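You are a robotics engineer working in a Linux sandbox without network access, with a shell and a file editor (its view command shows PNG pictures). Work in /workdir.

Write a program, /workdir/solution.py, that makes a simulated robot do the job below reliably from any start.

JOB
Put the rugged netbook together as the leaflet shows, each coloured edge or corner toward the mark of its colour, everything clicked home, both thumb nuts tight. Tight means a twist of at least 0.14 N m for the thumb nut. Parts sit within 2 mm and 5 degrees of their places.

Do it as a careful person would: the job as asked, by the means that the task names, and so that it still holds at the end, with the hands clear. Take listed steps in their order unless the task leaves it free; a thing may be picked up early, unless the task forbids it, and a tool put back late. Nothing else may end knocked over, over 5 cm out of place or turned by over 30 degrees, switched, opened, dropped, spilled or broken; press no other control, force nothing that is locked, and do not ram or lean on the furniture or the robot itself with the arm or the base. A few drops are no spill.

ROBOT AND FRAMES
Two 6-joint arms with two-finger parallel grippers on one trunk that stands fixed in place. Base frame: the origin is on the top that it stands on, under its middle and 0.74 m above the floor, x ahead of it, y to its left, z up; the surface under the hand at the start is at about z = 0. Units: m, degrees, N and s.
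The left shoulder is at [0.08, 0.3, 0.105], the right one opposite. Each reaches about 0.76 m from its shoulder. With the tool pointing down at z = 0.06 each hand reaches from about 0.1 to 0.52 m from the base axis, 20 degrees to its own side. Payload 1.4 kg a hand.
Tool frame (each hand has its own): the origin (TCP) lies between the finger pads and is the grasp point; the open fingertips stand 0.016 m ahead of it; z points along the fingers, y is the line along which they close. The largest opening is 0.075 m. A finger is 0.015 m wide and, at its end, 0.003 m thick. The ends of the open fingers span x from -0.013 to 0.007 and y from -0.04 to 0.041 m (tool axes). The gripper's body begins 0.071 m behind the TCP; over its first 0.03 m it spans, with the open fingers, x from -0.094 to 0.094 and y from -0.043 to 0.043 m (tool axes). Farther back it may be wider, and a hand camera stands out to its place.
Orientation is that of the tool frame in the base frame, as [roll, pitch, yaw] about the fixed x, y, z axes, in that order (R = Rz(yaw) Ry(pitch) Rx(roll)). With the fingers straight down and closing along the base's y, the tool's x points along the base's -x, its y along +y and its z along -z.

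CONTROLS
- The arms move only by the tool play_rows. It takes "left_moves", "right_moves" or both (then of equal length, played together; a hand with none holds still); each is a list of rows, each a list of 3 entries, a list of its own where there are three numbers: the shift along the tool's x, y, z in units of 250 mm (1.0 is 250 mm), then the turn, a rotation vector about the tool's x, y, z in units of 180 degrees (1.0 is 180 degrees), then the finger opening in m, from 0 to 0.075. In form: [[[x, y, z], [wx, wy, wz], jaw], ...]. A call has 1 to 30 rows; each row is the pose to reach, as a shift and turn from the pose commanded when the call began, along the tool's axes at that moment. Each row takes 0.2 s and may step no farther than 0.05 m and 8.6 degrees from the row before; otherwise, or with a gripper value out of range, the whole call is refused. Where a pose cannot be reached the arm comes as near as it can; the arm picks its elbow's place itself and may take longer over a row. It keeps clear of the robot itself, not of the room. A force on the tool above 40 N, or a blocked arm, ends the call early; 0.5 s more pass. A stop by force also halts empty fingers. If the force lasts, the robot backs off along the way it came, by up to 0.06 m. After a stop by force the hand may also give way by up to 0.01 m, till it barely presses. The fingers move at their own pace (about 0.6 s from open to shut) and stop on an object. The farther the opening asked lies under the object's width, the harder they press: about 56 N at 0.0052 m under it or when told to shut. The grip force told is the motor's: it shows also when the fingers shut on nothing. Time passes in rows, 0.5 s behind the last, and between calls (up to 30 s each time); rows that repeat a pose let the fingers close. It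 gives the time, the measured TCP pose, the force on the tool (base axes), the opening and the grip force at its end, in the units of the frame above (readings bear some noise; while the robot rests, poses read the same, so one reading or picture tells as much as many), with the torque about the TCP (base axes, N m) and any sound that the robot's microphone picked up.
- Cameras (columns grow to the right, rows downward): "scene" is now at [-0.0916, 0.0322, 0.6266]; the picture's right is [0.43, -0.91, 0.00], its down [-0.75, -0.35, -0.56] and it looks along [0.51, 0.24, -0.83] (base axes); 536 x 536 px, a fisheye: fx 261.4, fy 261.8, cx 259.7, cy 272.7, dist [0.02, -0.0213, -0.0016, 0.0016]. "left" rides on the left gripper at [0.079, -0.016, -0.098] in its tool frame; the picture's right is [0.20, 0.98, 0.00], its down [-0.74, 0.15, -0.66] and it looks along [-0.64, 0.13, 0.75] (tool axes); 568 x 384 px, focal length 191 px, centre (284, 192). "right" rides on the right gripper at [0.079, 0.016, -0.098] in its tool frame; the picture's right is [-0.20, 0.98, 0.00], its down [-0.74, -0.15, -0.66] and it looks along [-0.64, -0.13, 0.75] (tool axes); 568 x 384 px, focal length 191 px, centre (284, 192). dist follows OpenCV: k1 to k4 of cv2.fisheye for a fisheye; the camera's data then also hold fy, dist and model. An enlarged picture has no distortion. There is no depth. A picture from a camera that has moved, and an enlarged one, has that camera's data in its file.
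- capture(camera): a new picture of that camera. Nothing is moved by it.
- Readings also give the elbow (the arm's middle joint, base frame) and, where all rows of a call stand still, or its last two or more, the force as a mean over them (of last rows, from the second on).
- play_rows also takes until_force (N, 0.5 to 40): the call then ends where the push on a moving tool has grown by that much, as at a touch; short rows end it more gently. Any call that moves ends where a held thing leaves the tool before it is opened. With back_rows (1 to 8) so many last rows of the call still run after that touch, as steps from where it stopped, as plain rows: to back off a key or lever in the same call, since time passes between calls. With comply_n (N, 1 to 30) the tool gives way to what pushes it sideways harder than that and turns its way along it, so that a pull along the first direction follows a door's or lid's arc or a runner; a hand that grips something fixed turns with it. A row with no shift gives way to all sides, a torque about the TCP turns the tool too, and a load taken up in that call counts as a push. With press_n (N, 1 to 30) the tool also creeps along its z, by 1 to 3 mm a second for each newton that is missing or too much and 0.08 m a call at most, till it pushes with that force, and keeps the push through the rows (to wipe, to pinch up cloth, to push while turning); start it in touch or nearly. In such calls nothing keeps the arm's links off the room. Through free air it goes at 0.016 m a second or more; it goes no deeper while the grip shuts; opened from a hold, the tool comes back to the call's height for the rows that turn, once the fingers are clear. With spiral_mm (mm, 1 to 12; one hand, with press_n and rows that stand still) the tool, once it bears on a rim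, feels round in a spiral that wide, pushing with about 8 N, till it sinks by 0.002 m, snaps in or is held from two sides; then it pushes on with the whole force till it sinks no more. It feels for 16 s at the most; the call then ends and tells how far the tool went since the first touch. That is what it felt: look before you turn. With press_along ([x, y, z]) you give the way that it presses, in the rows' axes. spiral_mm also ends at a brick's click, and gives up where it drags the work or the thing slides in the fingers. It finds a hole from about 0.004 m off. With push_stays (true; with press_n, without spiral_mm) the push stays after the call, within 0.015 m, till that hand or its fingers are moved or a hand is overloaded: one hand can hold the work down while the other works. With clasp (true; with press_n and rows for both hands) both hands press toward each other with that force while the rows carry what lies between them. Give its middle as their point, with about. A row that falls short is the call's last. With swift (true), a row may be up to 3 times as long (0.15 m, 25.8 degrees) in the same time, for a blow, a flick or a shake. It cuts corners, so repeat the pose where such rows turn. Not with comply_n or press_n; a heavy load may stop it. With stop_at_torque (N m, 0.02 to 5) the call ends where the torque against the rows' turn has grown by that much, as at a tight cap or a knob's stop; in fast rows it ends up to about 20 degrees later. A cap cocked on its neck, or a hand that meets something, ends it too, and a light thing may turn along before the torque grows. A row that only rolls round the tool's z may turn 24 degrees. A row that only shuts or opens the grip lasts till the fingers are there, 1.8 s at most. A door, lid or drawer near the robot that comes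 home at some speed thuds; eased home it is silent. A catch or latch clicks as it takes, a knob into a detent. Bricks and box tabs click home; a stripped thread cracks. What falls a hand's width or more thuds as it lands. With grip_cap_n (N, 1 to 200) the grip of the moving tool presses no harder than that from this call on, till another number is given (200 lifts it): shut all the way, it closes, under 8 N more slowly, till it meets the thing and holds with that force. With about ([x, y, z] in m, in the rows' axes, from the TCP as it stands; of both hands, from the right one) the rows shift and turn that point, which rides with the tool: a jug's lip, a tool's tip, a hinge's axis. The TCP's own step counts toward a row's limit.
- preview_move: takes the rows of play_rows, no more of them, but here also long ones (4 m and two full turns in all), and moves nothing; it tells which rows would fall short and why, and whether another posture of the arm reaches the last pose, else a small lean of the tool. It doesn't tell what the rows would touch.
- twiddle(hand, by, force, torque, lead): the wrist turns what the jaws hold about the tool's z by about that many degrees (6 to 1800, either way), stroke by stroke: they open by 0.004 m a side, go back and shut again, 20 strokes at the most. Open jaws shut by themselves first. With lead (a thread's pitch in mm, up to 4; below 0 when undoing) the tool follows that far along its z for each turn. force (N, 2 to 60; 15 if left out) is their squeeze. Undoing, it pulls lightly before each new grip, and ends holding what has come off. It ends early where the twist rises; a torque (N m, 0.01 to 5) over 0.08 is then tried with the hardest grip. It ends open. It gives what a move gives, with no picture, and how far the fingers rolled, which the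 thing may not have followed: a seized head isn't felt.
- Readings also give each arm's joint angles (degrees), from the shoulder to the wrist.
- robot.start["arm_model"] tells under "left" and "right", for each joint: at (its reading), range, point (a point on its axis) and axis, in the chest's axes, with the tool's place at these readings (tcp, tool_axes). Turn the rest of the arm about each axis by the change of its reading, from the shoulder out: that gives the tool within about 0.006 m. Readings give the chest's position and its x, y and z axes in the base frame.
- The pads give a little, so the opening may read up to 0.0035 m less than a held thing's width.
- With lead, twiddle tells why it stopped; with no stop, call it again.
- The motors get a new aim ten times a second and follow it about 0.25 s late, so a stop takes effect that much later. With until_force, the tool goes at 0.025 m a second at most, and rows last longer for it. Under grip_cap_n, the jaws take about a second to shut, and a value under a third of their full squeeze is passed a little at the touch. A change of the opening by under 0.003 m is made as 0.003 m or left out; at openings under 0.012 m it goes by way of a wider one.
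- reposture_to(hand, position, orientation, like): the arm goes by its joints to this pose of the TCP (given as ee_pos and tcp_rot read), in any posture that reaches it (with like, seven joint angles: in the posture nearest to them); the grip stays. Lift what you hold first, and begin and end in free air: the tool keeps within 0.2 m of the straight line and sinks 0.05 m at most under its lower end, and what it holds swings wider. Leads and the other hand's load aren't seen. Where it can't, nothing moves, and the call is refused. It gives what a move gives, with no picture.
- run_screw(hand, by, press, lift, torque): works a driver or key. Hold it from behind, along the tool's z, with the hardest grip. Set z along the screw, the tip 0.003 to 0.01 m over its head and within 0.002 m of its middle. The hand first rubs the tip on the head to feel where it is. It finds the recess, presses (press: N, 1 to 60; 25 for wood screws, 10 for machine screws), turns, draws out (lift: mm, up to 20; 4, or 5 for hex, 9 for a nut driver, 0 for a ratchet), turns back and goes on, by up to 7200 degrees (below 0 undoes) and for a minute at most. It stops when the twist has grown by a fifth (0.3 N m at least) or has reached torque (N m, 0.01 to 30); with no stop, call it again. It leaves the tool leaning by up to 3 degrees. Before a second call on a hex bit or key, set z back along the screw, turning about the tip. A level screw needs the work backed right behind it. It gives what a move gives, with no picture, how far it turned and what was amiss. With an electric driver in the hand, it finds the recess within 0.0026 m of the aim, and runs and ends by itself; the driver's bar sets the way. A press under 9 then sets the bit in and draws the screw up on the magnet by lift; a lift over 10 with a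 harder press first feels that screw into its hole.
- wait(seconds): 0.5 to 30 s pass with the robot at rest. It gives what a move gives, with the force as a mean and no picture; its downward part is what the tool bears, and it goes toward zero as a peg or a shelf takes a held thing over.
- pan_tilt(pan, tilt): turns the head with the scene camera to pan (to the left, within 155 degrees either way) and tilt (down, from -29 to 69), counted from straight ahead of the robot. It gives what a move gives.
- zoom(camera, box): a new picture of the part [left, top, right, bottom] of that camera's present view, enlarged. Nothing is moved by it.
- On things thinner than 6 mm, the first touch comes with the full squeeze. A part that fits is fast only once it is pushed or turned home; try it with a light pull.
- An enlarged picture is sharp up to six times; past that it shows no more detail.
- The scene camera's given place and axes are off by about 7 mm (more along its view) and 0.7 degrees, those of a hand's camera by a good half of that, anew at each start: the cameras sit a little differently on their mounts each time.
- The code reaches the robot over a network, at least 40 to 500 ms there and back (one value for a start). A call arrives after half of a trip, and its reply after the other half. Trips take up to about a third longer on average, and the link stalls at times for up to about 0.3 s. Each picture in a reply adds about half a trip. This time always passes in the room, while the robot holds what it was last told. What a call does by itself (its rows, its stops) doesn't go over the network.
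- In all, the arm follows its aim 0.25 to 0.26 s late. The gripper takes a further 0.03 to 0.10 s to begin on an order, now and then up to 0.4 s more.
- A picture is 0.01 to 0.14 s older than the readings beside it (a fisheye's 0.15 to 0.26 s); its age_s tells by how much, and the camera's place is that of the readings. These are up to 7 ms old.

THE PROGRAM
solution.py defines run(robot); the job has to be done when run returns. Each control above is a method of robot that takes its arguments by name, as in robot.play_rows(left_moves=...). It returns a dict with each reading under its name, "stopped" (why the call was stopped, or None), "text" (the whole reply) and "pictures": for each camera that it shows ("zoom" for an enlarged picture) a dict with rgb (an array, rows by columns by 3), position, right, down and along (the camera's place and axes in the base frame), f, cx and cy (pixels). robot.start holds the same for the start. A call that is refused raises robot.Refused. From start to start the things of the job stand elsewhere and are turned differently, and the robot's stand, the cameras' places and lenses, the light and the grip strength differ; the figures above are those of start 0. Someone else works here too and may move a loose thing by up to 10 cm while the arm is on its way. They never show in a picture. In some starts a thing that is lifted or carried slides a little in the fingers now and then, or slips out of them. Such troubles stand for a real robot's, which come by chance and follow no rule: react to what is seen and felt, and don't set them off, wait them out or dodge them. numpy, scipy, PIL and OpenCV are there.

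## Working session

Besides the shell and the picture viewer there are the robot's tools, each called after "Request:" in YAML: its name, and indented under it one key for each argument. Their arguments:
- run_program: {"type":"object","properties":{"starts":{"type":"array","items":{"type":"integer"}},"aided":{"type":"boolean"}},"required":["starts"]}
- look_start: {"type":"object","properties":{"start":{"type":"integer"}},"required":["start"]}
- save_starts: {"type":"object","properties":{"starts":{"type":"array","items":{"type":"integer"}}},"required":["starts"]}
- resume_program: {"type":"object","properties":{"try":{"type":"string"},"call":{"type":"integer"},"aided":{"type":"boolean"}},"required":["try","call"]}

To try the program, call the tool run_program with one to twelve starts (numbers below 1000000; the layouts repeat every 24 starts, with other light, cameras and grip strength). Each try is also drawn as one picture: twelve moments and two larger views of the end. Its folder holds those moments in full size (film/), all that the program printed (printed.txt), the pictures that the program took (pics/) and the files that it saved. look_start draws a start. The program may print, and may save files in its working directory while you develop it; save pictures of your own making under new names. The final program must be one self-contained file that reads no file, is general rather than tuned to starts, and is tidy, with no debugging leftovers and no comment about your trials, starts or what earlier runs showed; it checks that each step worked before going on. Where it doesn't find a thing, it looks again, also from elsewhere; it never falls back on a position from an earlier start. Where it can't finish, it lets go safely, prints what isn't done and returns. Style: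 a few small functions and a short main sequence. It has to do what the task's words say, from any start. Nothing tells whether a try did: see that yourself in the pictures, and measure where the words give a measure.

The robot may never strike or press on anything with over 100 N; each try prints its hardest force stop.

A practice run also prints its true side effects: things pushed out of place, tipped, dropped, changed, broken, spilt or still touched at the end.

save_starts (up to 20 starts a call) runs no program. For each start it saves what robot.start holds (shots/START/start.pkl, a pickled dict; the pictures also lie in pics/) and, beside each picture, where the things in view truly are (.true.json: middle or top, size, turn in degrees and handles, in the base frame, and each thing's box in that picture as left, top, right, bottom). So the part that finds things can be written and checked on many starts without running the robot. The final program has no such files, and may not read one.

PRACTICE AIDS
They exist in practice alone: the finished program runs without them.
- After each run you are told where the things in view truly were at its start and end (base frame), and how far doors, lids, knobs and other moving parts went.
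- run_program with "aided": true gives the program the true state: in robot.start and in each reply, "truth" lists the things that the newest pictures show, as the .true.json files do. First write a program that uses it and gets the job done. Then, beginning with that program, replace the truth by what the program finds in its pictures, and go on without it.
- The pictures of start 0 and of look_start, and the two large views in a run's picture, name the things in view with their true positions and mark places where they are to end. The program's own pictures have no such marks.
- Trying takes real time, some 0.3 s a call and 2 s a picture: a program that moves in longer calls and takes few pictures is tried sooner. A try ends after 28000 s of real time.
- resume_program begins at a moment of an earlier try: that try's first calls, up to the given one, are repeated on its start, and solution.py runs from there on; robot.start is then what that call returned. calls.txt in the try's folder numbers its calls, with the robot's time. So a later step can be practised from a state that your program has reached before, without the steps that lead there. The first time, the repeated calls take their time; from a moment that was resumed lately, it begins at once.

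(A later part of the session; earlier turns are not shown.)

```bash
cd /workdir; cat dev/work.py
```

```text
from survey import *


# ---------------------------------------------------------------- looking closely

def spin(kind):
    """Whether a turn of such a part about its upright shows; as a factor for the doubt about that turn."""
    return 0.001 if KINDS[kind].turns > 2 else 1


def measure(view, part, guess, doubt, others):
    """Fits the part near the guess or else askew; returns its place and the share of its edges that were seen."""
    place, share, _ = best_fit(view, part.shape, guess, doubt, others, (3, 2, 1, 0.6), 6)
    if share < 0.85:
        tilt = min(12, 0.45 / np.abs(part.shape.corners).max())
        doubt = spread((6, 6, 4), (tilt, tilt, 1.5 * tilt * spin(part.kind)))
        askew = best_fit(view, part.shape, guess @ flat(z=0.003), doubt, others, (5, 3, 2, 1, 0.6), 40 if share < 0.7 else 15)
        log('askew', share, askew[1], between(guess, askew[0]) * U)
        place, share, _ = askew if askew[1] > share + 0.15 else (place, share, _)
    return view.place @ place, share


def locate(job, arm, part, radius):
    """Finds a part on the bench within radius of where it is thought to lie; returns the share of its edges seen."""
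    view = arm.look(apply(part.place, part.shape.corners), radius + 0.008)
    guess, turns, tilt = inv(view.place) @ part.place, KINDS[part.kind].turns, 5 if part.kind == 'heat sink' else 0.7
    alike = 1
    if radius:
        yaws = [0] if turns > 2 else range(-12, 13, 4) if radius < 0.05 else range(0, 360 // turns, 6)
        alike, guess = search(view, part.shape, guess, radius, yaws, seen_from(view, job.screens(part.kind)))
        log('search', part.kind, radius, float(alike))
        if alike < 0.35:
            show('nofind', view, [(part.shape, guess)])
            return 0
    place, share = measure(view, part, guess, spread((6, 6, 5), (tilt, tilt, 4 * spin(part.kind))), view.blind)
    log('locate', part.kind, share, between(part.place, place) * U, place[:3, 3] * 1e3)
    log('TRUE', part.kind, place)
    show('locate', view, [(part.shape, inv(view.place) @ place)])
    if share < (0.45 if alike > 0.6 else 0.75):
        return 0
    part.place = place
    return share


def rummage(job, view, kind, target, radius):
    """Looks near the target for a part that may lie askew on other things; returns it with a rating."""
    shape, turns, found = SHAPES[kind], KINDS[kind].turns, []
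    others = seen_from(view, [*job.furniture, *job.things()])
    for height in (0, 0.012, BOARD_HEIGHT + 0.004, BOARD_HEIGHT + 0.017):
        guess = inv(view.place) @ flat(*target[:2], height)
        _, guess = search(view, shape, guess, radius, range(0, 360 // turns if turns < 3 else 1, 6), others, True)
        place, share = measure(view, Part(kind, guess), guess, spread((6, 6, 6), (5, 5, 5 * spin(kind))), others)
        alike, _ = search(view, shape, inv(view.place) @ place, 2 * MM, [0], others)
        log('rummage', kind, height, float(alike), share, place[:3, 3] * 1e3, yaw_of(place), np.degrees(np.arccos(place[2, 2])))
        found.append(((alike + share / 2) * (alike > 0.4 and share > 0.5), Part(kind, place)))
    return max(found, key=lambda pair: pair[0])


def register(job, arm, view, doubt):
    """Corrects the arm's idea of where its hand is by what the view shows of the netbook."""
    guess = inv(view.place) @ job.netbook
    others = seen_from(view, [(part.shape, part.place) for part in job.loose if part is arm.held or job.in_netbook(part)])
    place, share, _ = fit(view, job.built, guess, spread(doubt, doubt / 6), others, (doubt + 2, doubt / 2 + 1.5, 1.5, 1))
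    log('register', share, between(guess, place) * U)
    if share < (0.5 if doubt > 3 else 0.25):
        show('noreg', view, [(job.built, place)])
        raise Mishap("the netbook isn't seen where it stood")
    arm.drift = job.netbook @ inv(view.place @ place) @ arm.drift
    view.place = arm.hand() @ arm.mount


def regauge(job, arm, view, reach):
    """Measures how the held part sits between the fingers, where it may have slid."""
    part, closing, guess = arm.held, np.abs(arm.grasp[:3, 1]) > 0.7, inv(arm.grasp @ arm.mount)
    others, share = seen_from(view, [(job.built, job.netbook)]), -1
    for shift, pivot, tries in ((max(reach / 2, 1.5), reach, 8), (5, 8, 30)):
        doubt = spread(np.where(closing, 0.3, shift), np.where(closing, pivot, shift / 8) * [1, 1, spin(part.kind)])
        if share < 0.6:
            found = best_fit(view, part.shape, guess, doubt, others, (min(pivot, 5), min(0.6 * pivot, 3), 1, 0.6, 0.6), tries, 0.7)
            log('regauge', found[1], between(guess, found[0]) * U)
            place, share = found[:2] if found[1] > share + 0.08 else (place, share)
    show('held', view, [(part.shape, place), (job.built, inv(view.place) @ job.netbook)])
    if share < 0.35:
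        raise Mishap(f"the {part.kind} isn't seen between the fingers")
    arm.grasp, part.place = inv(arm.mount @ place), view.place @ place
    log('TRUE', part.kind, part.place)


def sight_load(job, arm, doubt):
    """Looks at the netbook and at the part that the hand holds over it."""
    arm.held.place = arm.hand() @ inv(arm.grasp)
    view = arm.look(apply(arm.held.place, arm.held.shape.corners), 0.2 if doubt > 3 else 0.04)
    register(job, arm, view, doubt)
    regauge(job, arm, view, max(doubt, 2))


def inspect(job, arm, part, doubt=2):
    """Measures where a part lies in the netbook."""
    view = arm.look(apply(part.place, part.shape.corners), 0.2 if doubt > 3 else 0.04)
    register(job, arm, view, doubt)
    place, share = measure(view, part, inv(view.place) @ part.place, spread((3, 3, 2), (2, 2, 4 * spin(part.kind))),
                           seen_from(view, [(job.built, job.netbook)]))
    log('inspect', part.kind, share, between(part.place, place) * U)
    log('TRUE', part.kind, place)
    show('inspect', view, [(part.shape, inv(view.place) @ place), (job.built, inv(view.place) @ job.netbook)])
    if share < 0.4:
        job.lose(part)
        raise Mishap(f"the {part.kind} isn't seen where it was put")
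    part.place = place


def misfit(kind, goal, place):
    """How far the part's guides lie to the side of the goal and how far above it, and the part's tilt."""
    off, lever, turns = between(goal, place), KINDS[kind].lever * MM, KINDS[kind].turns
    twist = (off[5] + np.pi / turns) % (2 * np.pi / turns) - np.pi / turns
    tilt = np.linalg.norm((inv(goal) @ place)[:2, 2])
    log('misfit', off * U)
    return np.linalg.norm(off[:2]) + lever * abs(twist) / 2, off[2] + lever * tilt / 2, tilt


# ---------------------------------------------------------------- taking parts and putting them down

def settle(arm, goal, rise, tolerance, lever):
    """Corrects the posture until the shoulder alone would lower the hand to the goal; returns how far it was off."""
    errors = []
    for attempt in range(20):
        landing = arm.swung(arm.angles, goal[2, 3])
        miss = np.r_[goal[:3, 3] - arm.hand(landing)[:3, 3], turn_of(goal @ inv(arm.hand(landing)))]
        error = np.linalg.norm(miss[:2]) + abs(miss[5]) * lever * MM
        above, tilt = arm.hand()[2, 3] - goal[2, 3], np.degrees(np.linalg.norm(miss[3:5]))
        errors.append(error + max(above - 2 * rise, 0))
        log('align', attempt, miss * U, 'above', above * 1e3)
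        posed = tilt < 1.5 + attempt / 10 and -4 * MM < above - rise < 5 * MM
        if posed and error < tolerance * (1 + attempt / 8):
            return errors[0]
        if attempt % 5 == 4 and min(errors[-3:]) > 1.5 * MM:  # it may be caught on something
            rise += 4 * MM
            arm.rise(rise - above + 4 * MM, rests=3)
        elif posed and error < 5 * MM:
            steps = np.linalg.solve(arm.chain.jacobian(landing)[np.ix_([2, 0, 1, 5], [1, 3, 4, 5])], miss[[2, 0, 1, 5]])
            arm.adjust([arm.angles + np.r_[0, 0, 0, steps[1:]]])
        else:
            arm.adjust(arm.straight(arm.angles, arm.swung(arm.reach(goal), goal[2, 3] + rise), 0.008))
    raise Mishap(f"the {arm.side} hand doesn't settle")


def descend(arm, height):
    """Lowers the hand to about this height, the last bit in small steps, unless something is in the way."""
    arm.lower(height + 2 * MM)
    for _ in range(6):
        if arm.hand()[2, 3] > height + 0.5 * MM:
            remaining = arm.swung(arm.angles, height) - arm.angles
            arm.send([arm.command + np.clip(0.7 * remaining, 0.0015, 0.005) * [0, 1, 0, 0, 0, 0]])


def take(job, arm, part, hold):
    """From above the part, brings the fingers round it and shuts them."""
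    goal, top = part.place @ hold.grasp, part.shape.corners[:, 2].max() - hold.grasp[2, 3]
    rise = max(top + 5 * MM, 8 * MM, BOARD_HEIGHT * job.in_netbook(part) + 0.018 - goal[2, 3])
    arm.jaw = min(widest(goal, hold.width + hold.slack, job.things(part)), WIDE)
    arm.adjust(arm.line(flat(z=rise + 2 * MM) @ goal))
    settle(arm, goal, rise, 1.2 * MM, hold.width / MM / 2)
    arm.lower(goal[2, 3] + MM)
    arm.trim(goal[2, 3])
    arm.grip(0.0)
    slip = between(hold.grasp, inv(part.place) @ arm.hand())
    log('gripped', slip * U, arm.width * 1e3, hold.width * 1e3, arm.reply[arm.side + '_grip_force'])
    if not -5 * MM < arm.width - hold.width < 1.5 * MM + hold.slack or slip[2] > min(0.7 * top, 4 * MM):
        raise Mishap(f"the fingers didn't close on the {part.kind} as they should")
    arm.held, arm.hold, arm.grasp = part, hold._replace(hand=arm.hand()), nudge(hold.grasp, slip * [1, 0, 1, 0, 1, 0])


def lift(job, arm):
    """Raises the held part, with a pull that stays light if the part is stuck in the netbook."""
    part, before = arm.held, arm.hand()
    arm.rise(0.02, rests=3)
    if job.in_netbook(part) and arm.hand()[2, 3] < before[2, 3] + 0.005:
        arm.follow(arm.line(before))
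        release(job, arm)
        part.seated = arm.clicked = True
        raise Mishap(f'the {part.kind} is fast already')


def strayed(hold, part):
    """How far the part lies from where the hold was planned for, with its turn counted in."""
    return np.linalg.norm(between(hold.hand @ inv(hold.grasp), part.place) * [1, 1, 1, 0.15, 0.15, 0.07])


def approach(job, arm, part, hold):
    """From above the hold, finds the part on the bench, if need be from higher up; returns whether it was seen."""
    share = locate(job, arm, part, 0.025)
    if not share or strayed(hold, part) > 0.02:
        arm.rise(0.05, rests=3)
        if not (locate(job, arm, part, 0.12) or share):
            return False
        share, job.loose = 0, [other for other in job.loose if other is part or other.kind != part.kind
                               or np.linalg.norm(between(other.place, part.place)[:2]) > 0.015]
    if strayed(hold, part) < 0.02 and (share < 0.8 or strayed(hold, part) > 0.008):
        arm.adjust(arm.line(flat(z=0.025) @ part.place @ hold.grasp))
        locate(job, arm, part, 0)
    return True


def pick(job, part, hold):
    """Goes to the part and takes it; returns False if it lies otherwise now, so that a new plan is needed."""
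    arm = job.use(hold.arm)
    arm.jaw, arm.drift, part.place = min(hold.width + hold.slack + 0.024, WIDE), np.eye(4), hold.hand @ inv(hold.grasp)
    arm.travel(arm.reach(flat(z=0.035) @ hold.hand))
    if job.in_netbook(part):
        inspect(job, arm, part, 5)
    elif not approach(job, arm, part, hold):
        job.lose(part)
        return False
    if strayed(hold, part) > 0.02:
        return False
    take(job, arm, part, hold)
    lift(job, arm)
    return True


def release(job, arm):
    """Opens the fingers as far as there is room, and rises."""
    part, arm.held = arm.held, None
    part.place = arm.hand() @ inv(arm.grasp)
    arm.grip(widest(arm.hand(), arm.width + 1.2 * MM, job.things(part)))
    arm.rise(part.shape.corners[:, 2].max() - arm.grasp[2, 3] + 0.012, rests=3)


def lay_down(job, arm, hand):
    """Puts the held part down on the bench, with the hand in this pose."""
    part, arm.drift = arm.held, np.eye(4)
    arm.travel(arm.reach(flat(z=0.014) @ hand))
    with suppress(Mishap):
        settle(arm, hand, 0.01, 1.5 * MM, 0)
    descend(arm, hand[2, 3] - 0.004)
    log('laid', between(hand, arm.hand()) * U)
    release(job, arm)
    part.place = flat(*part.place[:2, 3], (hand @ inv(arm.hold.grasp))[2, 3], yaw_of(part.place))


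# ---------------------------------------------------------------- setting parts into the netbook

FIRM = (10, 15, 20, 25, 30, 35)

# The battery goes into its tight bay one end first, bears on the wall there and lets the other end down. These are its
# shifts (mm) and tilts (degrees) from where it would lie level with the rim, each with the push that it is given (N).
TIPPING = [(pose(np.array(shift) * MM, turn([0, np.radians(tilt), 0])), np.array(push)) for *shift, tilt, push in [
    (-5, 2.5, 7, 4, (0, 0, 0)), (-5, 2.5, -2, 4, (0, 0, 0)), (1, 2.5, -2, 3.5, (2, 0, 0)), (1, 2.5, -5, 1.5, (3, 0, 0)),
    (1, 2.5, -9, 0, (3, 0, 0)), (0, 0, -10, 0, (0, -1.5, 0))]]


def wiggle(arm):
    """Shakes the wrist a little, to help a part that rests on the edge of its guides to slide in."""
    ways = np.array([[1, 0, 1], [0, 1, -1], [-1, 0, 1], [0, -1, -1], [0.5, 0, 0.5], [0, 0.5, 0], [0, 0, 0]])
    arm.send([arm.command + np.r_[0, 0, 0, way * (arm.play[3:] + 0.02)] for way in ways for _ in range(2)], rests=1)


def enter(arm, level, depth):
    """Lowers the held part into its guides, which begin so far above the hand's level at their bottom."""
    def above():
        return arm.hand()[2, 3] - level

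    descend(arm, level + max(depth - 4 * MM, -0.5 * MM))
    log('touch', above() * 1e3, 'depth', depth * 1e3)
    if above() > max(depth - 2 * MM, 2.5 * MM):
        wiggle(arm)
        log('wiggled', above() * 1e3)
    if 2 * MM < above() < depth - 1.5 * MM:
        arm.rise(-above() - 2 * MM, rests=3)
        log('sunk', above() * 1e3)
    if above() > 1.5 * MM:
        arm.press(6)
        log('eased', above() * 1e3)


def stop_for(job, arm, goal):
    """The pose above the goal in which the held part stops, on its catch or as the fingers can't go lower."""
    for height in np.arange(KINDS[arm.held.kind].proud, 20, 0.5) * MM:
        if finger_gap(flat(z=height) @ goal @ arm.grasp, arm.width + 1.2 * MM, job.things(arm.held)) > 0:
            break
    return flat(z=height) @ goal


def aim_at(job, arm, place, tolerance):
    """Brings the held part over this place, looking again after each correction."""
    for look in range(4):
        sight_load(job, arm, 1.5 if look else 5)
        if settle(arm, place @ arm.grasp, 0.008, tolerance, KINDS[arm.held.kind].lever) < 2.5 * MM and look:
            return


def insert(job, seat, hold):
    """Carries the held part to its seat and sets it in, trying again till it clicks or is seen within its guides."""
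    arm, goal, kind, allowance = hold.arm, hold.hand @ inv(hold.grasp), KINDS[seat.kind], np.eye(4)
    entry = flat(z=job.netbook[2, 3] + seat.entry - goal[2, 3]) @ goal
    (first, _), *later = [(entry @ step, push) for step, push in TIPPING] if seat.kind == 'battery' else [(entry, 0)]
    arm.travel(arm.reach(flat(z=0.02) @ first @ arm.grasp))
    for attempt in range(6):
        aim_at(job, arm, allowance @ first, (1.5 if later else 0.6) * MM)
        stop = stop_for(job, arm, goal)
        depth = entry[2, 3] - stop[2, 3]
        if depth < -2.5 * MM:
            raise Mishap(f'the {seat.kind} is held too low')
        for place, push in later:
            arm.bear(arm.angles, goal[:3, :3] @ push)
            arm.follow(arm.line(place @ arm.grasp))
            log('tipped', between(entry, arm.hand() @ inv(arm.grasp)) * U, arm.reply.get(arm.side + '_mean force'))
            arm.bear(arm.angles)
        enter(arm, (stop @ arm.grasp)[2, 3], depth)
        if job.clicked():
            return
        sight_load(job, arm, 1.5)
        aside, above, tilt = misfit(seat.kind, stop, arm.held.place)
        log('SEATED', attempt, aside * 1e3, above * 1e3, depth * 1e3)
        inside = aside < 2.5 * MM and above < depth - 2 * MM and tilt * kind.lever < 4
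        resting = aside < (1.2 + attempt / 4) * MM and above < max(depth, 0) + 1.5 * MM
        if kind.push == 'held' and aside < 3 * MM:
            arm.press(*FIRM)
        if job.clicked() or (inside or resting and seat.entry < 7 * MM) and (kind.push != 'held' or attempt > 2):
            return
        # A part that rests on its guides is at a known height, so what the camera says beyond that is its error of depth.
        sight = arm.held.place[:3, 3] - (arm.hand() @ arm.mount)[:3, 3]
        error = np.clip(arm.held.place[2, 3] - entry[2, 3] + 0.5 * MM, -3 * MM, 3 * MM)
        allowance = flat(*sight[:2] / sight[2] * error * (attempt % 3 < 2 and not later))
        log('allowance', allowance[:2, 3] * 1e3)
        arm.rise(max(depth - above, 0) + 0.012, rests=3)
    raise Mishap(f"the {seat.kind} doesn't go into its seat")


def set_in(job, seat, hold):
    """Sets the held part into its seat and lets go."""
    part = hold.arm.held
    for arm in job.arms:
        arm.clicked = False
    insert(job, seat, hold)
    release(job, hold.arm)
    part.place, part.seated = flat(z=KINDS[seat.kind].proud * MM) @ hold.hand @ inv(hold.grasp), True


def hover(job, arm, part, hand):
    """Brings this arm's open hand to a pose over the part in the netbook, and measures where the part lies."""
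    far = arm is not job.at_work or arm.hand()[2, 3] > 0.15 or np.abs(arm.reach(hand) - arm.angles).max() > 0.3
    if far:
        job.use(arm).jaw, arm.drift = 0.04, np.eye(4)
        arm.travel(arm.reach(hand))
    inspect(job, arm, part, 5 if far else 2)


def push(arm, hand, rise, forces):
    """Presses with the shut fingertips where they would be in this pose, coming from that far above it."""
    arm.grip(0.0)
    settle(arm, hand, rise, 1.5 * MM, 0)
    arm.lower(hand[2, 3] - 2 * MM)
    before = arm.hand()[2, 3] - hand[2, 3]  #D
    arm.press(*forces)
    log('PUSHED', before * 1e3, between(hand, arm.hand()) * U, arm.clicked)
    arm.rise(0.012)
    arm.jaw = 0.04
    arm.rise(0.012, rests=3)


def secure(job, seat, part):
    """Pushes on the middle of the part till it has clicked or, if it has no catch, is seen to lie flat in its seat."""
    kind, goal = KINDS[seat.kind], job.netbook @ seat.place
    top = goal @ flat(z=1 - part.shape.cast(UP, np.array([[0, 0, -1], [5 * MM, 0, -1]]))[0].min())
    hold = min(holds(job.arms, 'fingertips', top, job.things(part), 0, 3 * MM, near=job.at_work).values(),
               key=lambda hold: hold.strain)
    log('push', hold.arm.side, hold.strain, hold.arm.strength(hold.arm.solve(hold.hand)))
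    for pushes in range(4):
        if job.clicked():
            return
        hover(job, hold.arm, part, flat(z=kind.proud * MM + 0.022) @ hold.hand)
        aside, above, tilt = misfit(seat.kind, goal, part.place)
        square = aside < 2.2 * MM and above < (kind.proud + 2.2) * MM and tilt < np.radians(3)
        log('CHECK', seat.kind, aside * 1e3, above * 1e3, np.degrees(tilt), square)
        if square and not kind.push and (pushes or above < MM):
            return
        if aside > 3.5 * MM or tilt * kind.lever > 4 + kind.proud or pushes > 1 + square:
            break
        push(hold.arm, hold.hand, max(above, 0) + 0.008, FIRM if kind.push and (square or pushes) else FIRM[:1])
    part.seated = False
    raise Mishap(f"the {seat.kind} doesn't lie in its seat")


# ---------------------------------------------------------------- the thumb nuts

TIGHT = 0.28  # N m as read, of which the joints' friction makes up about 0.07


def stroke_for(job, place):
    """The arm that can turn a nut at this place the farthest, and the hand's poses for that clockwise stroke."""
    hands, runs = np.array([place @ flat(z=2 * MM, yaw=-yaw) for yaw in range(0, 720, 7)]), []
    for arm in job.arms:
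        angles = arm.solve(hands)
        clear = np.minimum(arm.chain.room(angles), arm.chain.room(arm.solve(flat(z=0.015) @ hands))) > 4
        clear[clear] = [arm.space(arm.balls(posture)) > 5 * MM for posture in angles[clear]]
        runs += [(arm, hands[first:last]) for first, last in np.flatnonzero(np.diff(np.r_[0, clear, 0])).reshape(-1, 2)]
    return max(runs, key=lambda run: len(run[1]))


def turn_nut(arm, hands, squeeze):
    """Gives a nut one stroke, piece by piece; returns whether the wrist felt it tight.

    The fingers slide on a tight nut, so their squeeze limits the twist.
    """
    postures = arm.solve(hands)
    now = np.abs(postures[:, 5] - arm.angles[5]).argmin()
    arm.follow([*arm.solve(flat(z=2 * MM) @ hands[now::-1]), postures[0]], ease=True)
    arm.trim(hands[0, 2, 3])
    arm.grip(0.0, grip_cap_n=squeeze, rests=4)
    if not 0.016 < arm.width < 0.022:
        raise Mishap("the fingers didn't close on the nut")
    for piece in np.array_split(postures[1:], len(hands) // 7 + 1):
        arm.follow(piece, rests=1)
        twist = arm.reply[arm.side + '_torque'][2]
        log('TW', twist, arm.width * 1e3, arm.reply[arm.side + '_grip_force'], (arm.hand() - hands[0])[2, 3] * 1e3)
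        if twist > TIGHT:
            break
    arm.grip(0.04, grip_cap_n=200)
    return twist > TIGHT


def tighten(job, seat, part):
    """Turns the nut down until it is felt to be tight in two strokes running, and is seen to be down."""
    goal, tight = job.netbook @ seat.place, False
    arm, hands = stroke_for(job, goal)
    log('STROKE', arm.side, 7 * (len(hands) - 1))
    hover(job, arm, part, flat(z=0.022) @ hands[0])
    for squeeze in (36, 36, 42, 48, 56):
        aside, height, _ = misfit('nut', goal, part.place)
        log('NUT', tight, aside * 1e3, height * 1e3)
        if tight and height < 2 * MM:
            return
        if aside > 3 * MM:
            part.seated = False
            raise Mishap("the nut isn't on its stud")
        arm.jaw = 0.04
        tight = any(turn_nut(arm, hands, squeeze) and turn_nut(arm, hands, squeeze) for _ in range(230 // len(hands)))
        part.place = goal @ flat(z=0 if tight else max(height - 3.5 * MM, 0))
        arm.rise(0.02, rests=3)
        inspect(job, arm, part, 4)
    raise Mishap("the nut doesn't get tight")
```

```bash
cd /workdir; cat dev/main.py
```

```text
from work import *


# ---------------------------------------------------------------- planning the next move

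def free_spots(job, part):
    """Places on the blue mat with room for the part, the most comfortable first."""
    things, found = [*job.screens(), (PINK_MAT, job.mat)], []
    outline, turns = part.shape.edges[::12, :3] * [1, 1, 0] + 2 * MM * UP, KINDS[part.kind].turns
    for x, y, yaw in product(np.arange(0.12, 0.5, 0.03), np.arange(-0.45, 0.6, 0.03), range(0, 360 // turns, 45)):
        spot, reaches = flat(x, y, 0, yaw), np.hypot(x - 0.06, y - np.array([0.3, -0.3]))
        if ball_gap(np.c_[apply(spot, outline), np.zeros(len(outline))], things) > 0.025:
            found.append((np.abs(reaches - 0.3).min() + 0.5 * np.abs(reaches - 0.3).max(), spot))
    return [spot for _, spot in sorted(found, key=lambda pair: pair[0])]


def relay(job, part, starts, ends):
    """The easiest move to a spot on the bench from which the part can go on, with the strain of both moves."""
    options = []
    for spot in free_spots(job, part)[:48]:
        middles = holds(job.arms, part.kind, spot, job.things(part), 8 * MM, among={*starts, *ends})
        first, second = easiest(starts, middles), easiest(middles, ends)
        if first and second:
            options.append((max(first[0], second[0]) + 4, *first[1:]))
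        if len(options) > 7:
            break
    return min(options, key=lambda option: option[0], default=None)


def manner(hold):
    return hold.arm.side, *hold.grasp[:2, 1].round(), *(hold.grasp[:2, 3] / 0.012).round()


def best_move(job, seat, part, awkward):
    """The easiest move for this part, as its strain and the holds at its start and its end; or None."""
    spare, lift = (3 * MM, 2.3 * MM) if job.in_netbook(part) else (8 * MM, 0)
    starts = holds(job.arms, seat.kind, part.place, job.things(part), spare / (1 + awkward), lift, awkward=awkward)
    starts = {key: hold._replace(strain=hold.strain + 2 * job.tried.count(manner(hold))) for key, hold in starts.items()}
    ends = holds(job.arms, seat.kind, job.netbook @ seat.place, job.things(part), 3 * MM,
                 lift=(KINDS[seat.kind].proud + 2.3) * MM)
    move = easiest(starts, ends)
    log('direct', seat.kind, len(starts), len(ends), move and move[0])
    if starts and (not move or move[0] > 12):
        move = min(filter(None, [move, relay(job, part, starts, ends)]), key=lambda option: option[0], default=None)
    return move


def choose(job, seat):
    """The part to take for the seat and its holds at the start and the end, which may be a spot on the bench."""
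    parts = [part for part in job.loose if part.kind == seat.kind]
    parts = [part for part in parts if job.in_netbook(part)] or parts
    for awkward in (False, True):
        if options := [(*move, part) for part in parts if (move := best_move(job, seat, part, awkward))]:
            return min(options, key=lambda option: option[0])[1:]
    job.lose(parts[0])
    raise Mishap(f"no way is found to bring the {seat.kind} to its seat")


def bring(job, seat):
    """Moves a part one step toward the seat: into it, or to a spot on the bench."""
    start, end, part = choose(job, seat)
    log('=====', seat.kind, start.arm.side, start.width * 1e3, 'strain', start.strain, end.strain, 'lean', np.degrees(np.arccos(min(1, end.hand[2, 2]))))
    job.tried.append(manner(start))
    part.seated = np.linalg.norm(between(job.netbook @ seat.place, part.place)[:2]) < 4 * MM  # unless it can be taken
    if pick(job, part, start):
        part.place, part.seated = end.hand @ inv(end.grasp), False
        if job.in_netbook(part):
            set_in(job, seat, end)
        else:
            lay_down(job, end.arm, part.place @ end.arm.grasp)


def look_near(job, kind, target, radius):
    """Looks down on a spot with the nearer hand's camera, and takes note of a part that lies there."""
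    for arm in sorted(job.arms, key=lambda arm: np.linalg.norm(arm.base[:3, 3] - target)):
        arm.jaw, arm.drift = WIDE, np.eye(4)
        if job.lacking(kind) > 0 and (angles := outlook(arm, target)) is not None:
            job.use(arm).travel(angles)
            with suppress(Mishap):
                register(job, arm, arm.look(), 6)
            view = arm.look([target], radius + np.abs(SHAPES[kind].corners).max())
            rating, part = rummage(job, view, kind, target, radius)
            log('RUMMAGED', kind, rating, part.place[:3, 3] * 1e3, yaw_of(part.place), np.degrees(np.arccos(part.place[2, 2])))
            log('TRUE', kind, part.place)
            show('rummage', view, [(part.shape, inv(view.place) @ part.place)])
            if rating > 0.9:
                job.loose.append(part)


def look_for(job, kind):
    """Looks for a lacking part: where it was last seen, over the bench and in the netbook."""
    if job.last_seen is not None:
        look_near(job, kind, job.last_seen, 0.07)
    if job.lacking(kind) > 0:
        job.use(None)
        find_parts(job, [head_look(job, *tile) for tile in TILES])
    for x in (-0.08, 0.08) if job.last_seen is not None else ():
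        look_near(job, kind, apply(job.netbook, [x, 0.02, 0]), 0.1)
    sweep(job)
    if not any(part.kind == kind for part in job.loose):
        raise Mishap(f'no {kind} is seen')


def fill(job, seat):
    """Puts a part into the seat and makes it fast."""
    for _ in range(8):
        for part in [part for part in job.loose if part.seated]:
            (tighten if seat.kind == 'nut' else secure)(job, seat, part)
            return job.finish(seat, part)
        if job.lacking(seat.kind) > 0:
            look_for(job, seat.kind)
        bring(job, seat)
    raise Mishap(f"the {seat.kind} gets no nearer to its seat")


def put_back(job, arm):
    """Lays the held part on its pedestal if it came from one, else on a free spot within easy reach."""
    part, hold = arm.held, arm.hold
    perched = 8 * MM < (hold.hand @ inv(hold.grasp))[2, 3] < 0.02 and KINDS[part.kind].perch > 8
    arm.drift = np.eye(4)
    ends = [end for spot in ([] if perched else free_spots(job, part)[:200])
            for end in holds([arm], part.kind, spot, job.things(part), 8 * MM, among={(arm.side, hold.number)}).values()]
    end = min(ends, key=lambda end: round(end.strain), default=None)
    lay_down(job, arm, end.hand @ inv(end.grasp) @ arm.grasp if end else hold.hand)


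def let_go(job):
    """Puts back what a hand still holds, frees the fingers and parks the arms."""
    for arm in job.arms:
        if part := arm.held:
            part.place = arm.hand() @ inv(arm.grasp)
            arm.rise(0.02, rests=5)
        if part and arm.width > 4 * MM:
            put_back(job, arm)
        elif part:
            arm.held = None
            job.lose(part)
        elif arm.hand()[2, 3] < CRUISE:
            arm.grip(arm.width + 0.008, grip_cap_n=200)
            arm.rise(0.03)
    job.use(None)


def recover(job):
    """Clears the hands after a mishap, and looks whether the netbook has been moved."""
    let_go(job)
    before = job.netbook
    with suppress(Mishap):
        find_netbook(job, 0.12)
    log('netbook', between(before, job.netbook) * U)
    if np.abs(between(before, job.netbook) * [1, 1, 1, 0, 0, 0.15]).max() < 5 * MM:
        job.netbook = before


def persist(job, tries, step, *arguments):
    """Runs a step, clearing up and beginning anew each time that it goes wrong; returns whether it worked."""
    for attempt in range(tries):
        try:
            if attempt:
                recover(job)
            step(job, *arguments)
            return True
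        except Exception as trouble:
            print(trouble)
            log('MISHAP', trouble if isinstance(trouble, Mishap) else __import__('traceback').format_exc())
    return False


def prepare(job):
    """Calibrates the cameras and the arms, and finds the netbook, the furniture and the parts."""
    for arm in job.arms:
        find_fingers(arm)
    job.use(None)
    job.netbook = flat(0.29, 0.12, BOARD_HEIGHT, -90)
    find_netbook(job, 0.16)
    view, seen = head_sighting(job, 0.03, range(-4, 5, 2))
    views = [head_look(job, *tile) for tile in TILES]
    find_furniture(job, views)
    calibrate(job)
    job.head = inv(view.told) @ job.netbook @ inv(seen)
    log('head', between(np.eye(4), job.head) * U)
    for tile in views:
        tile.place = tile.told @ job.head
    find_furniture(job, views)
    find_parts(job, views)
    log('views', views)
    sweep(job)
    log('PREPARED', [(kind, job.lacking(kind)) for kind in SHAPES if job.lacking(kind)])


def run(robot):
    job = Job(robot)
    if persist(job, 3, prepare):
        while job.todo and persist(job, 10, fill, job.todo[0]):
            pass
    persist(job, 3, let_go)
    log('END', len(job.todo))
    print('Not fitted: ' + ', '.join(seat.kind for seat in job.todo) if job.todo else 'The netbook is put together.')
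```

```bash
cd /workdir; cat dev/survey.py
```

```text
from scipy.optimize import least_squares
from plan import *


# ---------------------------------------------------------------- the state of the job

class Part:
    def __init__(self, kind, place):
        self.kind, self.shape, self.weight = kind, SHAPES[kind], KINDS[kind].weight
        self.place, self.seated = place, False


class Job:
    """The arms, the furniture, the netbook with what is in it so far, and the parts that are still loose."""

    def __init__(self, robot):
        self.robot, self.furniture, self.head = robot, [(STANDS, np.eye(4))], np.eye(4)
        self.arms = [Arm(robot, side, self.furniture) for side in ('left', 'right')]
        self.netbook, self.built, self.mat, self.at_work = None, NETBOOK, None, None
        self.loose, self.todo, self.tried, self.last_seen = [], SEATS[:], [], None

    def things(self, but=None):
        """All that lies on the bench, as (shape, pose) pairs."""
        return [(self.built, self.netbook), *[(p.shape, p.place) for p in self.loose if p is not but]]

    def screens(self, but=None):
        """All that hides the mats, except the parts of one kind."""
        return [*self.furniture, (HULL, self.netbook), *[(p.shape, p.place) for p in self.loose if p.kind != but]]

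    def clicked(self):
        return any(arm.clicked for arm in self.arms)

    def in_netbook(self, part):
        return HULL.gaps(apply(inv(self.netbook), part.place[None, :3, 3]) * [1, 1, 0])[0] < 0

    def lacking(self, kind):
        return sum(seat.kind == kind for seat in self.todo) - sum(part.kind == kind for part in self.loose)

    def use(self, arm):
        """Clears the way for this arm; for None, both arms are parked."""
        for other in self.arms:
            if other is not arm:
                other.park()
        self.at_work = arm
        return arm

    def lose(self, part):
        self.loose.remove(part)
        self.last_seen = part.place[:3, 3] * [1, 1, 0] + 0.02 * UP

    def finish(self, seat, part):
        blocks = [(apply(seat.place, lower), apply(seat.place, upper), *rest) for lower, upper, *rest in part.shape.blocks]
        self.built = Shape(self.built.blocks + blocks, 2 * MM)
        self.loose.remove(part)
        log('DONE', seat.kind, len(self.todo) - 1)
        self.todo, self.tried, self.last_seen = [other for other in self.todo if other is not seat], [], None


def seen_from(view, things):
    return [*view.blind, *[(shape, inv(view.place) @ place) for shape, place in things]]


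# ---------------------------------------------------------------- calibration

def find_fingers(arm):
    """Finds where the camera sits relative to the fingertips, unless an earlier picture has shown that clearly."""
    if arm.clarity < 0.93:
        view, guess = arm.look([arm.hand()[:3, 3] + 0.012 * UP], 0.04), inv(arm.told_mount)
        for shift in product((-8 * MM, -3 * MM, 3 * MM, 8 * MM), repeat=3):
            tips, share, _ = fit(view, fingers(arm.width), guess, spread(5, 0.4), [], (6, 4, 3, 2, 1, 0.6), guess @ pose(shift))
            if share > arm.clarity:
                arm.mount, arm.clarity = inv(tips), share
        log('FINGERS', arm.clarity, arm.mount[:3, 3] * 1e3)


def viewpoints(arm, netbook, count):
    """Varied postures from which the camera overlooks the netbook."""
    found = []
    for x, y, yaw, lean in product(np.arange(0.18, 0.39, 0.04), np.arange(-0.24, 0.25, 0.04), range(-180, 180, 30), (0, -15)):
        hand = flat(x, netbook[1, 3] + y, 0.08, yaw) @ pose(rotation=turn([0, np.radians(lean), 0]))
        seen, angles = apply(inv(hand @ arm.mount), netbook[:3, 3]), arm.solve(hand)
        if (arm.chain.room(angles) > 3 and seen[2] > 0.85 * np.linalg.norm(seen) and arm.inward * hand[1, 3] < 0.1
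                and arm.space(arm.balls(angles)) > 0.02):
            found.append((seen[2], angles))
    nearest = min(distance for distance, _ in found)
    found = np.array([angles for distance, angles in found if distance < nearest + 0.1])
    chosen = [found[np.abs(found - arm.ready).max(1).argmin()]]
    while len(chosen) < count:
        gaps = np.linalg.norm((found[:, None] - chosen) * [1, 1.5, 1.5, 2, 2, 0.6], axis=2).min(1)
        chosen.append(found[gaps.argmax()])
    return sorted(chosen, key=lambda angles: angles[5])


def sight_netbook(job, view, radius, yaws):
    """Finds the netbook in a view whose place is known only roughly: its pose there, share and covariance."""
    for drop in (0, 0.012, -0.012):
        _, guess = search(view, job.built, inv(view.place) @ job.netbook @ flat(z=drop), radius, yaws, view.blind)
        found = fit(view, job.built, guess, spread(10, 3), view.blind, (10, 8, 6, 4, 2, 1, 1))
        if found[1] > 0.75:
            break
    log('sight', found[1])
    return found


def calibrate(job):
    """Looks at the netbook from several postures, and fits the joints' errors and the netbook's place to that."""
    sightings, rough = [], job.netbook
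    for arm in job.arms:
        for angles in viewpoints(job.use(arm), rough, 4):
            arm.travel(angles)
            find_fingers(arm)
            found = sight_netbook(job, arm.look(), 0.05, range(-9, 10, 3))
            sightings += [(arm, arm.angles, *found)] * bool(found[1] > 0.65)
        if sum(sighting[0] is arm for sighting in sightings) < 2:
            raise Mishap(f"the {arm.side} camera doesn't see the netbook")

    def adopt(values):
        for arm, errors in zip(job.arms, values[3:].reshape(2, 2, 6)):
            arm.offsets, arm.gains = errors[0] * np.radians(1.5), 1 + errors[1] * 0.012
        job.netbook = rough @ flat(*values[:2] * 0.012, 0, values[2])

    def misses(values):
        adopt(values)
        return np.concatenate([values, *[
            np.linalg.solve(np.linalg.cholesky(covariance + np.diag(spread(0.4, 0.12) ** 2)),
                            between(seen, inv(arm.hand(angles) @ arm.mount) @ job.netbook))
            for arm, angles, seen, _, covariance in sightings]])

    adopt(least_squares(misses, np.zeros(27), loss='soft_l1', f_scale=2, max_nfev=25).x)
    log('N', job.netbook[:3, 3] * 1e3, yaw_of(job.netbook), between(rough, job.netbook) * U)


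# ---------------------------------------------------------------- surveying the bench

TILES = [(-53, 48), (-16, 42), (23, 43), (59, 48), (27, 69), (-25, 69)]


def head_look(job, pan, tilt, half=90):
    """An enlarged picture of the middle of the scene camera's view."""
    job.robot.pan_tilt(pan=float(pan), tilt=float(tilt))
    job.robot.wait(seconds=0.5)
    x, y = (job.robot.start['pictures']['scene'][key] for key in ('cx', 'cy'))
    view = View(*job.robot.zoom(camera='scene', box=[x - half, y - half, x + half, y + half])['pictures'].values())
    view.place, view.blind = view.told @ job.head, []
    return view


def head_sighting(job, radius, yaws):
    """Aims the scene camera at the netbook; returns the view and the netbook's pose in it."""
    x, y, z = job.netbook[:3, 3] - [-0.08, 0, 0.63]
    view = head_look(job, np.degrees(np.arctan2(y, x)), np.degrees(np.arctan2(-z, np.hypot(x, y))), 60 + 300 * radius)
    seen, share, _ = sight_netbook(job, view, radius, yaws)
    if share < 0.5:
        raise Mishap("the netbook isn't seen")
    return view, seen


def find_netbook(job, radius):
    view, seen = head_sighting(job, radius, range(-32, 33, 4))
    found = view.place @ seen
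    job.netbook = flat(*found[:2, 3], BOARD_HEIGHT, yaw_of(found))


def patches(grid, mask, rows, columns):
    """The grid's points in each sizeable patch that is left when the mask is opened by such a rectangle."""
    opened = cv2.morphologyEx(mask.astype(np.uint8), cv2.MORPH_OPEN, np.ones((rows, columns)), borderValue=0)
    labels = cv2.connectedComponents(opened)[1]
    found = [grid[labels == k] for k, size in enumerate(np.bincount(labels.ravel())) if k and size > 600]
    if not found:
        raise Mishap("the bench isn't made out")
    return found


def find_furniture(job, views):
    """Finds the bench's edges with what stands beyond them, the leaflet and the pink mat."""
    grid = plane_grid(flat(0.42, 0.05), (0.46, 0.82), 4 * MM, 0)
    rgb, nearness = np.zeros(grid.shape, np.float32), np.zeros(grid.shape[:2])
    for view in views:
        points = apply(inv(view.place), grid)
        central = unit(points)[..., 2] * view.holds(view.pixels(points))
        better = central > nearness
        rgb[better], nearness[better] = view.colours(view.pixels(points))[better], central[better]
    found = cv2.medianBlur(balanced(rgb, nearness > 0), 5)
    blue, pink = near_hue(found, BLUE, 0.17) & (nearness > 0), near_hue(found, PINK, 0.14)
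    bench = np.concatenate(patches(grid, blue, 5, 5))
    (_, right, _), (far, left, _) = np.percentile(bench, [0.05, 99.95], axis=0) / MM
    rest = ~blue & (grid[..., 0] < far * MM) & (grid[..., 1] > right * MM) & (grid[..., 1] < left * MM)
    sheet = max(patches(grid, rest, 81, 21), key=lambda points: points[:, 0].max())
    edge = sheet[sheet[:, 0] < sheet[:, 0].min() + 0.03]
    (x, y), _, yaw = cv2.minAreaRect(max(patches(grid, pink, 3, 3), key=len)[:, :2].astype(np.float32))
    job.mat = flat(x, y, 0, (yaw + 45) % 90 - 45)
    room = Shape([slab(*sides, -2, top, UNKNOWN, False) for *sides, top in [
        (-200, 1000, -1000, right - 20, 900), (far + 15, 1000, -1000, 1000, 900), (-200, 1000, left + 60, 1000, 300),
        (-200, 1000, -1000, right, 3), (far, 1000, -1000, 1000, 3), (-200, 1000, left, 1000, 3), (-400, -60, -1000, 1000, 3)]])
    job.furniture[1:] = [(room, np.eye(4)), (LEAFLET, flat(sheet[:, 0].min(), edge[:, 1].mean()))]
    log('furniture', far, left, right, job.furniture[2][1][:2, 3] * 1e3, job.mat[:2, 3] * 1e3, yaw_of(job.mat))


def blots(view, hidden):
    """The middle, length and breadth of each patch on the bench that differs from the mats."""
    grid = plane_grid(inv(view.place) @ flat(0.36, 0.07), (0.42, 0.72), 2 * MM, 6 * MM)
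    found, *_ = rectify(view, grid, seen_from(view, hidden))
    mask = cv2.morphologyEx((np.linalg.norm(found, axis=2) > 0.22).astype(np.uint8), cv2.MORPH_CLOSE, np.ones((2, 2)))
    for outline in cv2.findContours(mask, cv2.RETR_EXTERNAL, cv2.CHAIN_APPROX_SIMPLE)[0]:
        (column, row), sides, _ = cv2.minAreaRect(outline)
        middle = flat(0.36, 0.07) @ flat(*(np.array([column, row]) - np.array(grid.shape[1::-1]) // 2) * 2 * MM)
        sharp = np.linalg.norm((middle - view.place)[:3, 3]) / view.f < 1.8 * MM
        if cv2.contourArea(outline) > 15 and min(sides) > 3 and sharp:
            yield middle, np.sort(sides) * 2 * MM


def identify(job, view, kind, middle, radius, hidden):
    """Fits a part of this kind near the middle of a blot; returns it with a rating, which is 0 where it doesn't fit."""
    shape, others, (turns, _, perch, *_) = SHAPES[kind], seen_from(view, hidden), KINDS[kind]
    on_mat = PINK_MAT.gaps(apply(inv(job.mat), middle[None, :3, 3]))[0] < MM
    guess = inv(view.place) @ middle @ flat(z=perch * MM if on_mat else 0)
    radius += np.linalg.norm(shape.corners.min(0)[:2] + shape.corners.max(0)[:2]) / 2
    _, guess = search(view, shape, guess, radius, range(0, 360 // turns if turns < 3 else 1, 10), others)
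    place, share, _ = fit(view, shape, guess, spread((5, 5, 0.1), (0.1, 0.1, 5)), others, (6, 4, 3, 2))
    alike, _ = search(view, shape, place, 2 * MM, [0], others)
    log('cand', kind, float(alike), share, (view.place @ place)[:2, 3] * 1e3, yaw_of(view.place @ place))
    rating = alike + share / 2 - 0.2 * (perch == 0 if on_mat else perch > 5)
    return rating * (alike > 0.6 and share > 0.45), Part(kind, view.place @ place)


def find_parts(job, views):
    """Adds the lacking parts that the views show on the bench: first those that lie free, then those that don't."""
    for free in (True, False):
        hidden, found = job.screens(), []
        wanted = {kind: np.sort(np.ptp(SHAPES[kind].corners, axis=0)[:2]) for kind in SHAPES if job.lacking(kind) > 0}
        for view in views if wanted else []:
            for middle, sides in blots(view, hidden):
                nearness = [unit(apply(inv(other.place), middle[:3, 3]))[2] for other in (view, *views)]
                for kind, size in wanted.items():
                    fitting = (sides > 0.7 * size).all() and (sides < 1.1 * size + 0.018).all()
                    if fitting and nearness[0] > max(nearness) - 0.02 if free else (sides > 0.4 * size).all():
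                        found.append(identify(job, view, kind, middle, abs(sides[1] - size[1]) / 2 + 0.012, hidden))
        for rating, part in sorted(found, key=lambda pair: -pair[0]):
            taken = any(ball_gap(np.r_[part.place[:3, 3], 0.02 if other.kind == part.kind else 0.008][None],
                                 [(other.shape, other.place)]) < 0 for other in job.loose)
            if rating > 1.08 and job.lacking(part.kind) > 0 and not taken:
                job.loose.append(part)
                log('found', part.kind, rating, part.place[:3, 3] * 1e3, yaw_of(part.place))


def outlook(arm, target):
    """The posture that gives the hand's camera the best sight of a point on the bench, or None."""
    hands = [arm.base @ flat(yaw=bearing) @ flat(distance, 0, 0.11, twist) @ pose(rotation=turn([0, np.radians(lean), 0]))
             for bearing, distance, twist, lean in product(range(-84, 85, 12), (0.22, 0.29, 0.36), range(-90, 91, 30),
                                                           (0, -15, -30))]
    seen = np.array([apply(inv(hand @ arm.mount), target) for hand in hands])
    for k in np.argsort(np.linalg.norm(unit(seen) - [0, -0.3, 0.95], axis=1) + 2 * np.abs(seen[:, 2] - 0.25))[:300]:
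        angles, eye = arm.solve(hands[k]), (hands[k] @ arm.mount)[:3, 3]
        sight = np.c_[np.linspace(eye, target + 0.01 * UP, 30), np.zeros(30)]
        if arm.chain.room(angles) > 3 and arm.space(np.r_[arm.balls(angles), sight]) > 5 * MM:
            if arm.route(arm.ready, angles)[0] > 5 * MM:
                return angles


def sweep(job):
    """Goes over the bench with the hands' cameras while parts are lacking, beginning where the head sees least."""
    targets = [(0.14, 0.56), *apply(job.furniture[2][1], [[0.1, 0.28, 0], [0.1, -0.28, 0]])[:, :2], (0.14, -0.4),
               (0.4, 0.56), (0.22, 0.36), (0.46, 0.25), (0.46, 0), (0.5, -0.3), (0.28, -0.18), (0.14, 0.05)]
    for x, y in targets:
        if any(job.lacking(kind) > 0 for kind in SHAPES):
            arm, target = job.arms[int(y < 0)], np.array([x, y, 0])
            arm.jaw, arm.drift = WIDE, np.eye(4)
            if (angles := outlook(arm, target)) is not None:
                job.use(arm).travel(angles)
                view = arm.look([target], 0.18)
                find_parts(job, [view])
                log('sweep', x, y, [kind for kind in SHAPES if job.lacking(kind)])
                show('sweep', view, seen_from(view, job.things()[1:]))
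```

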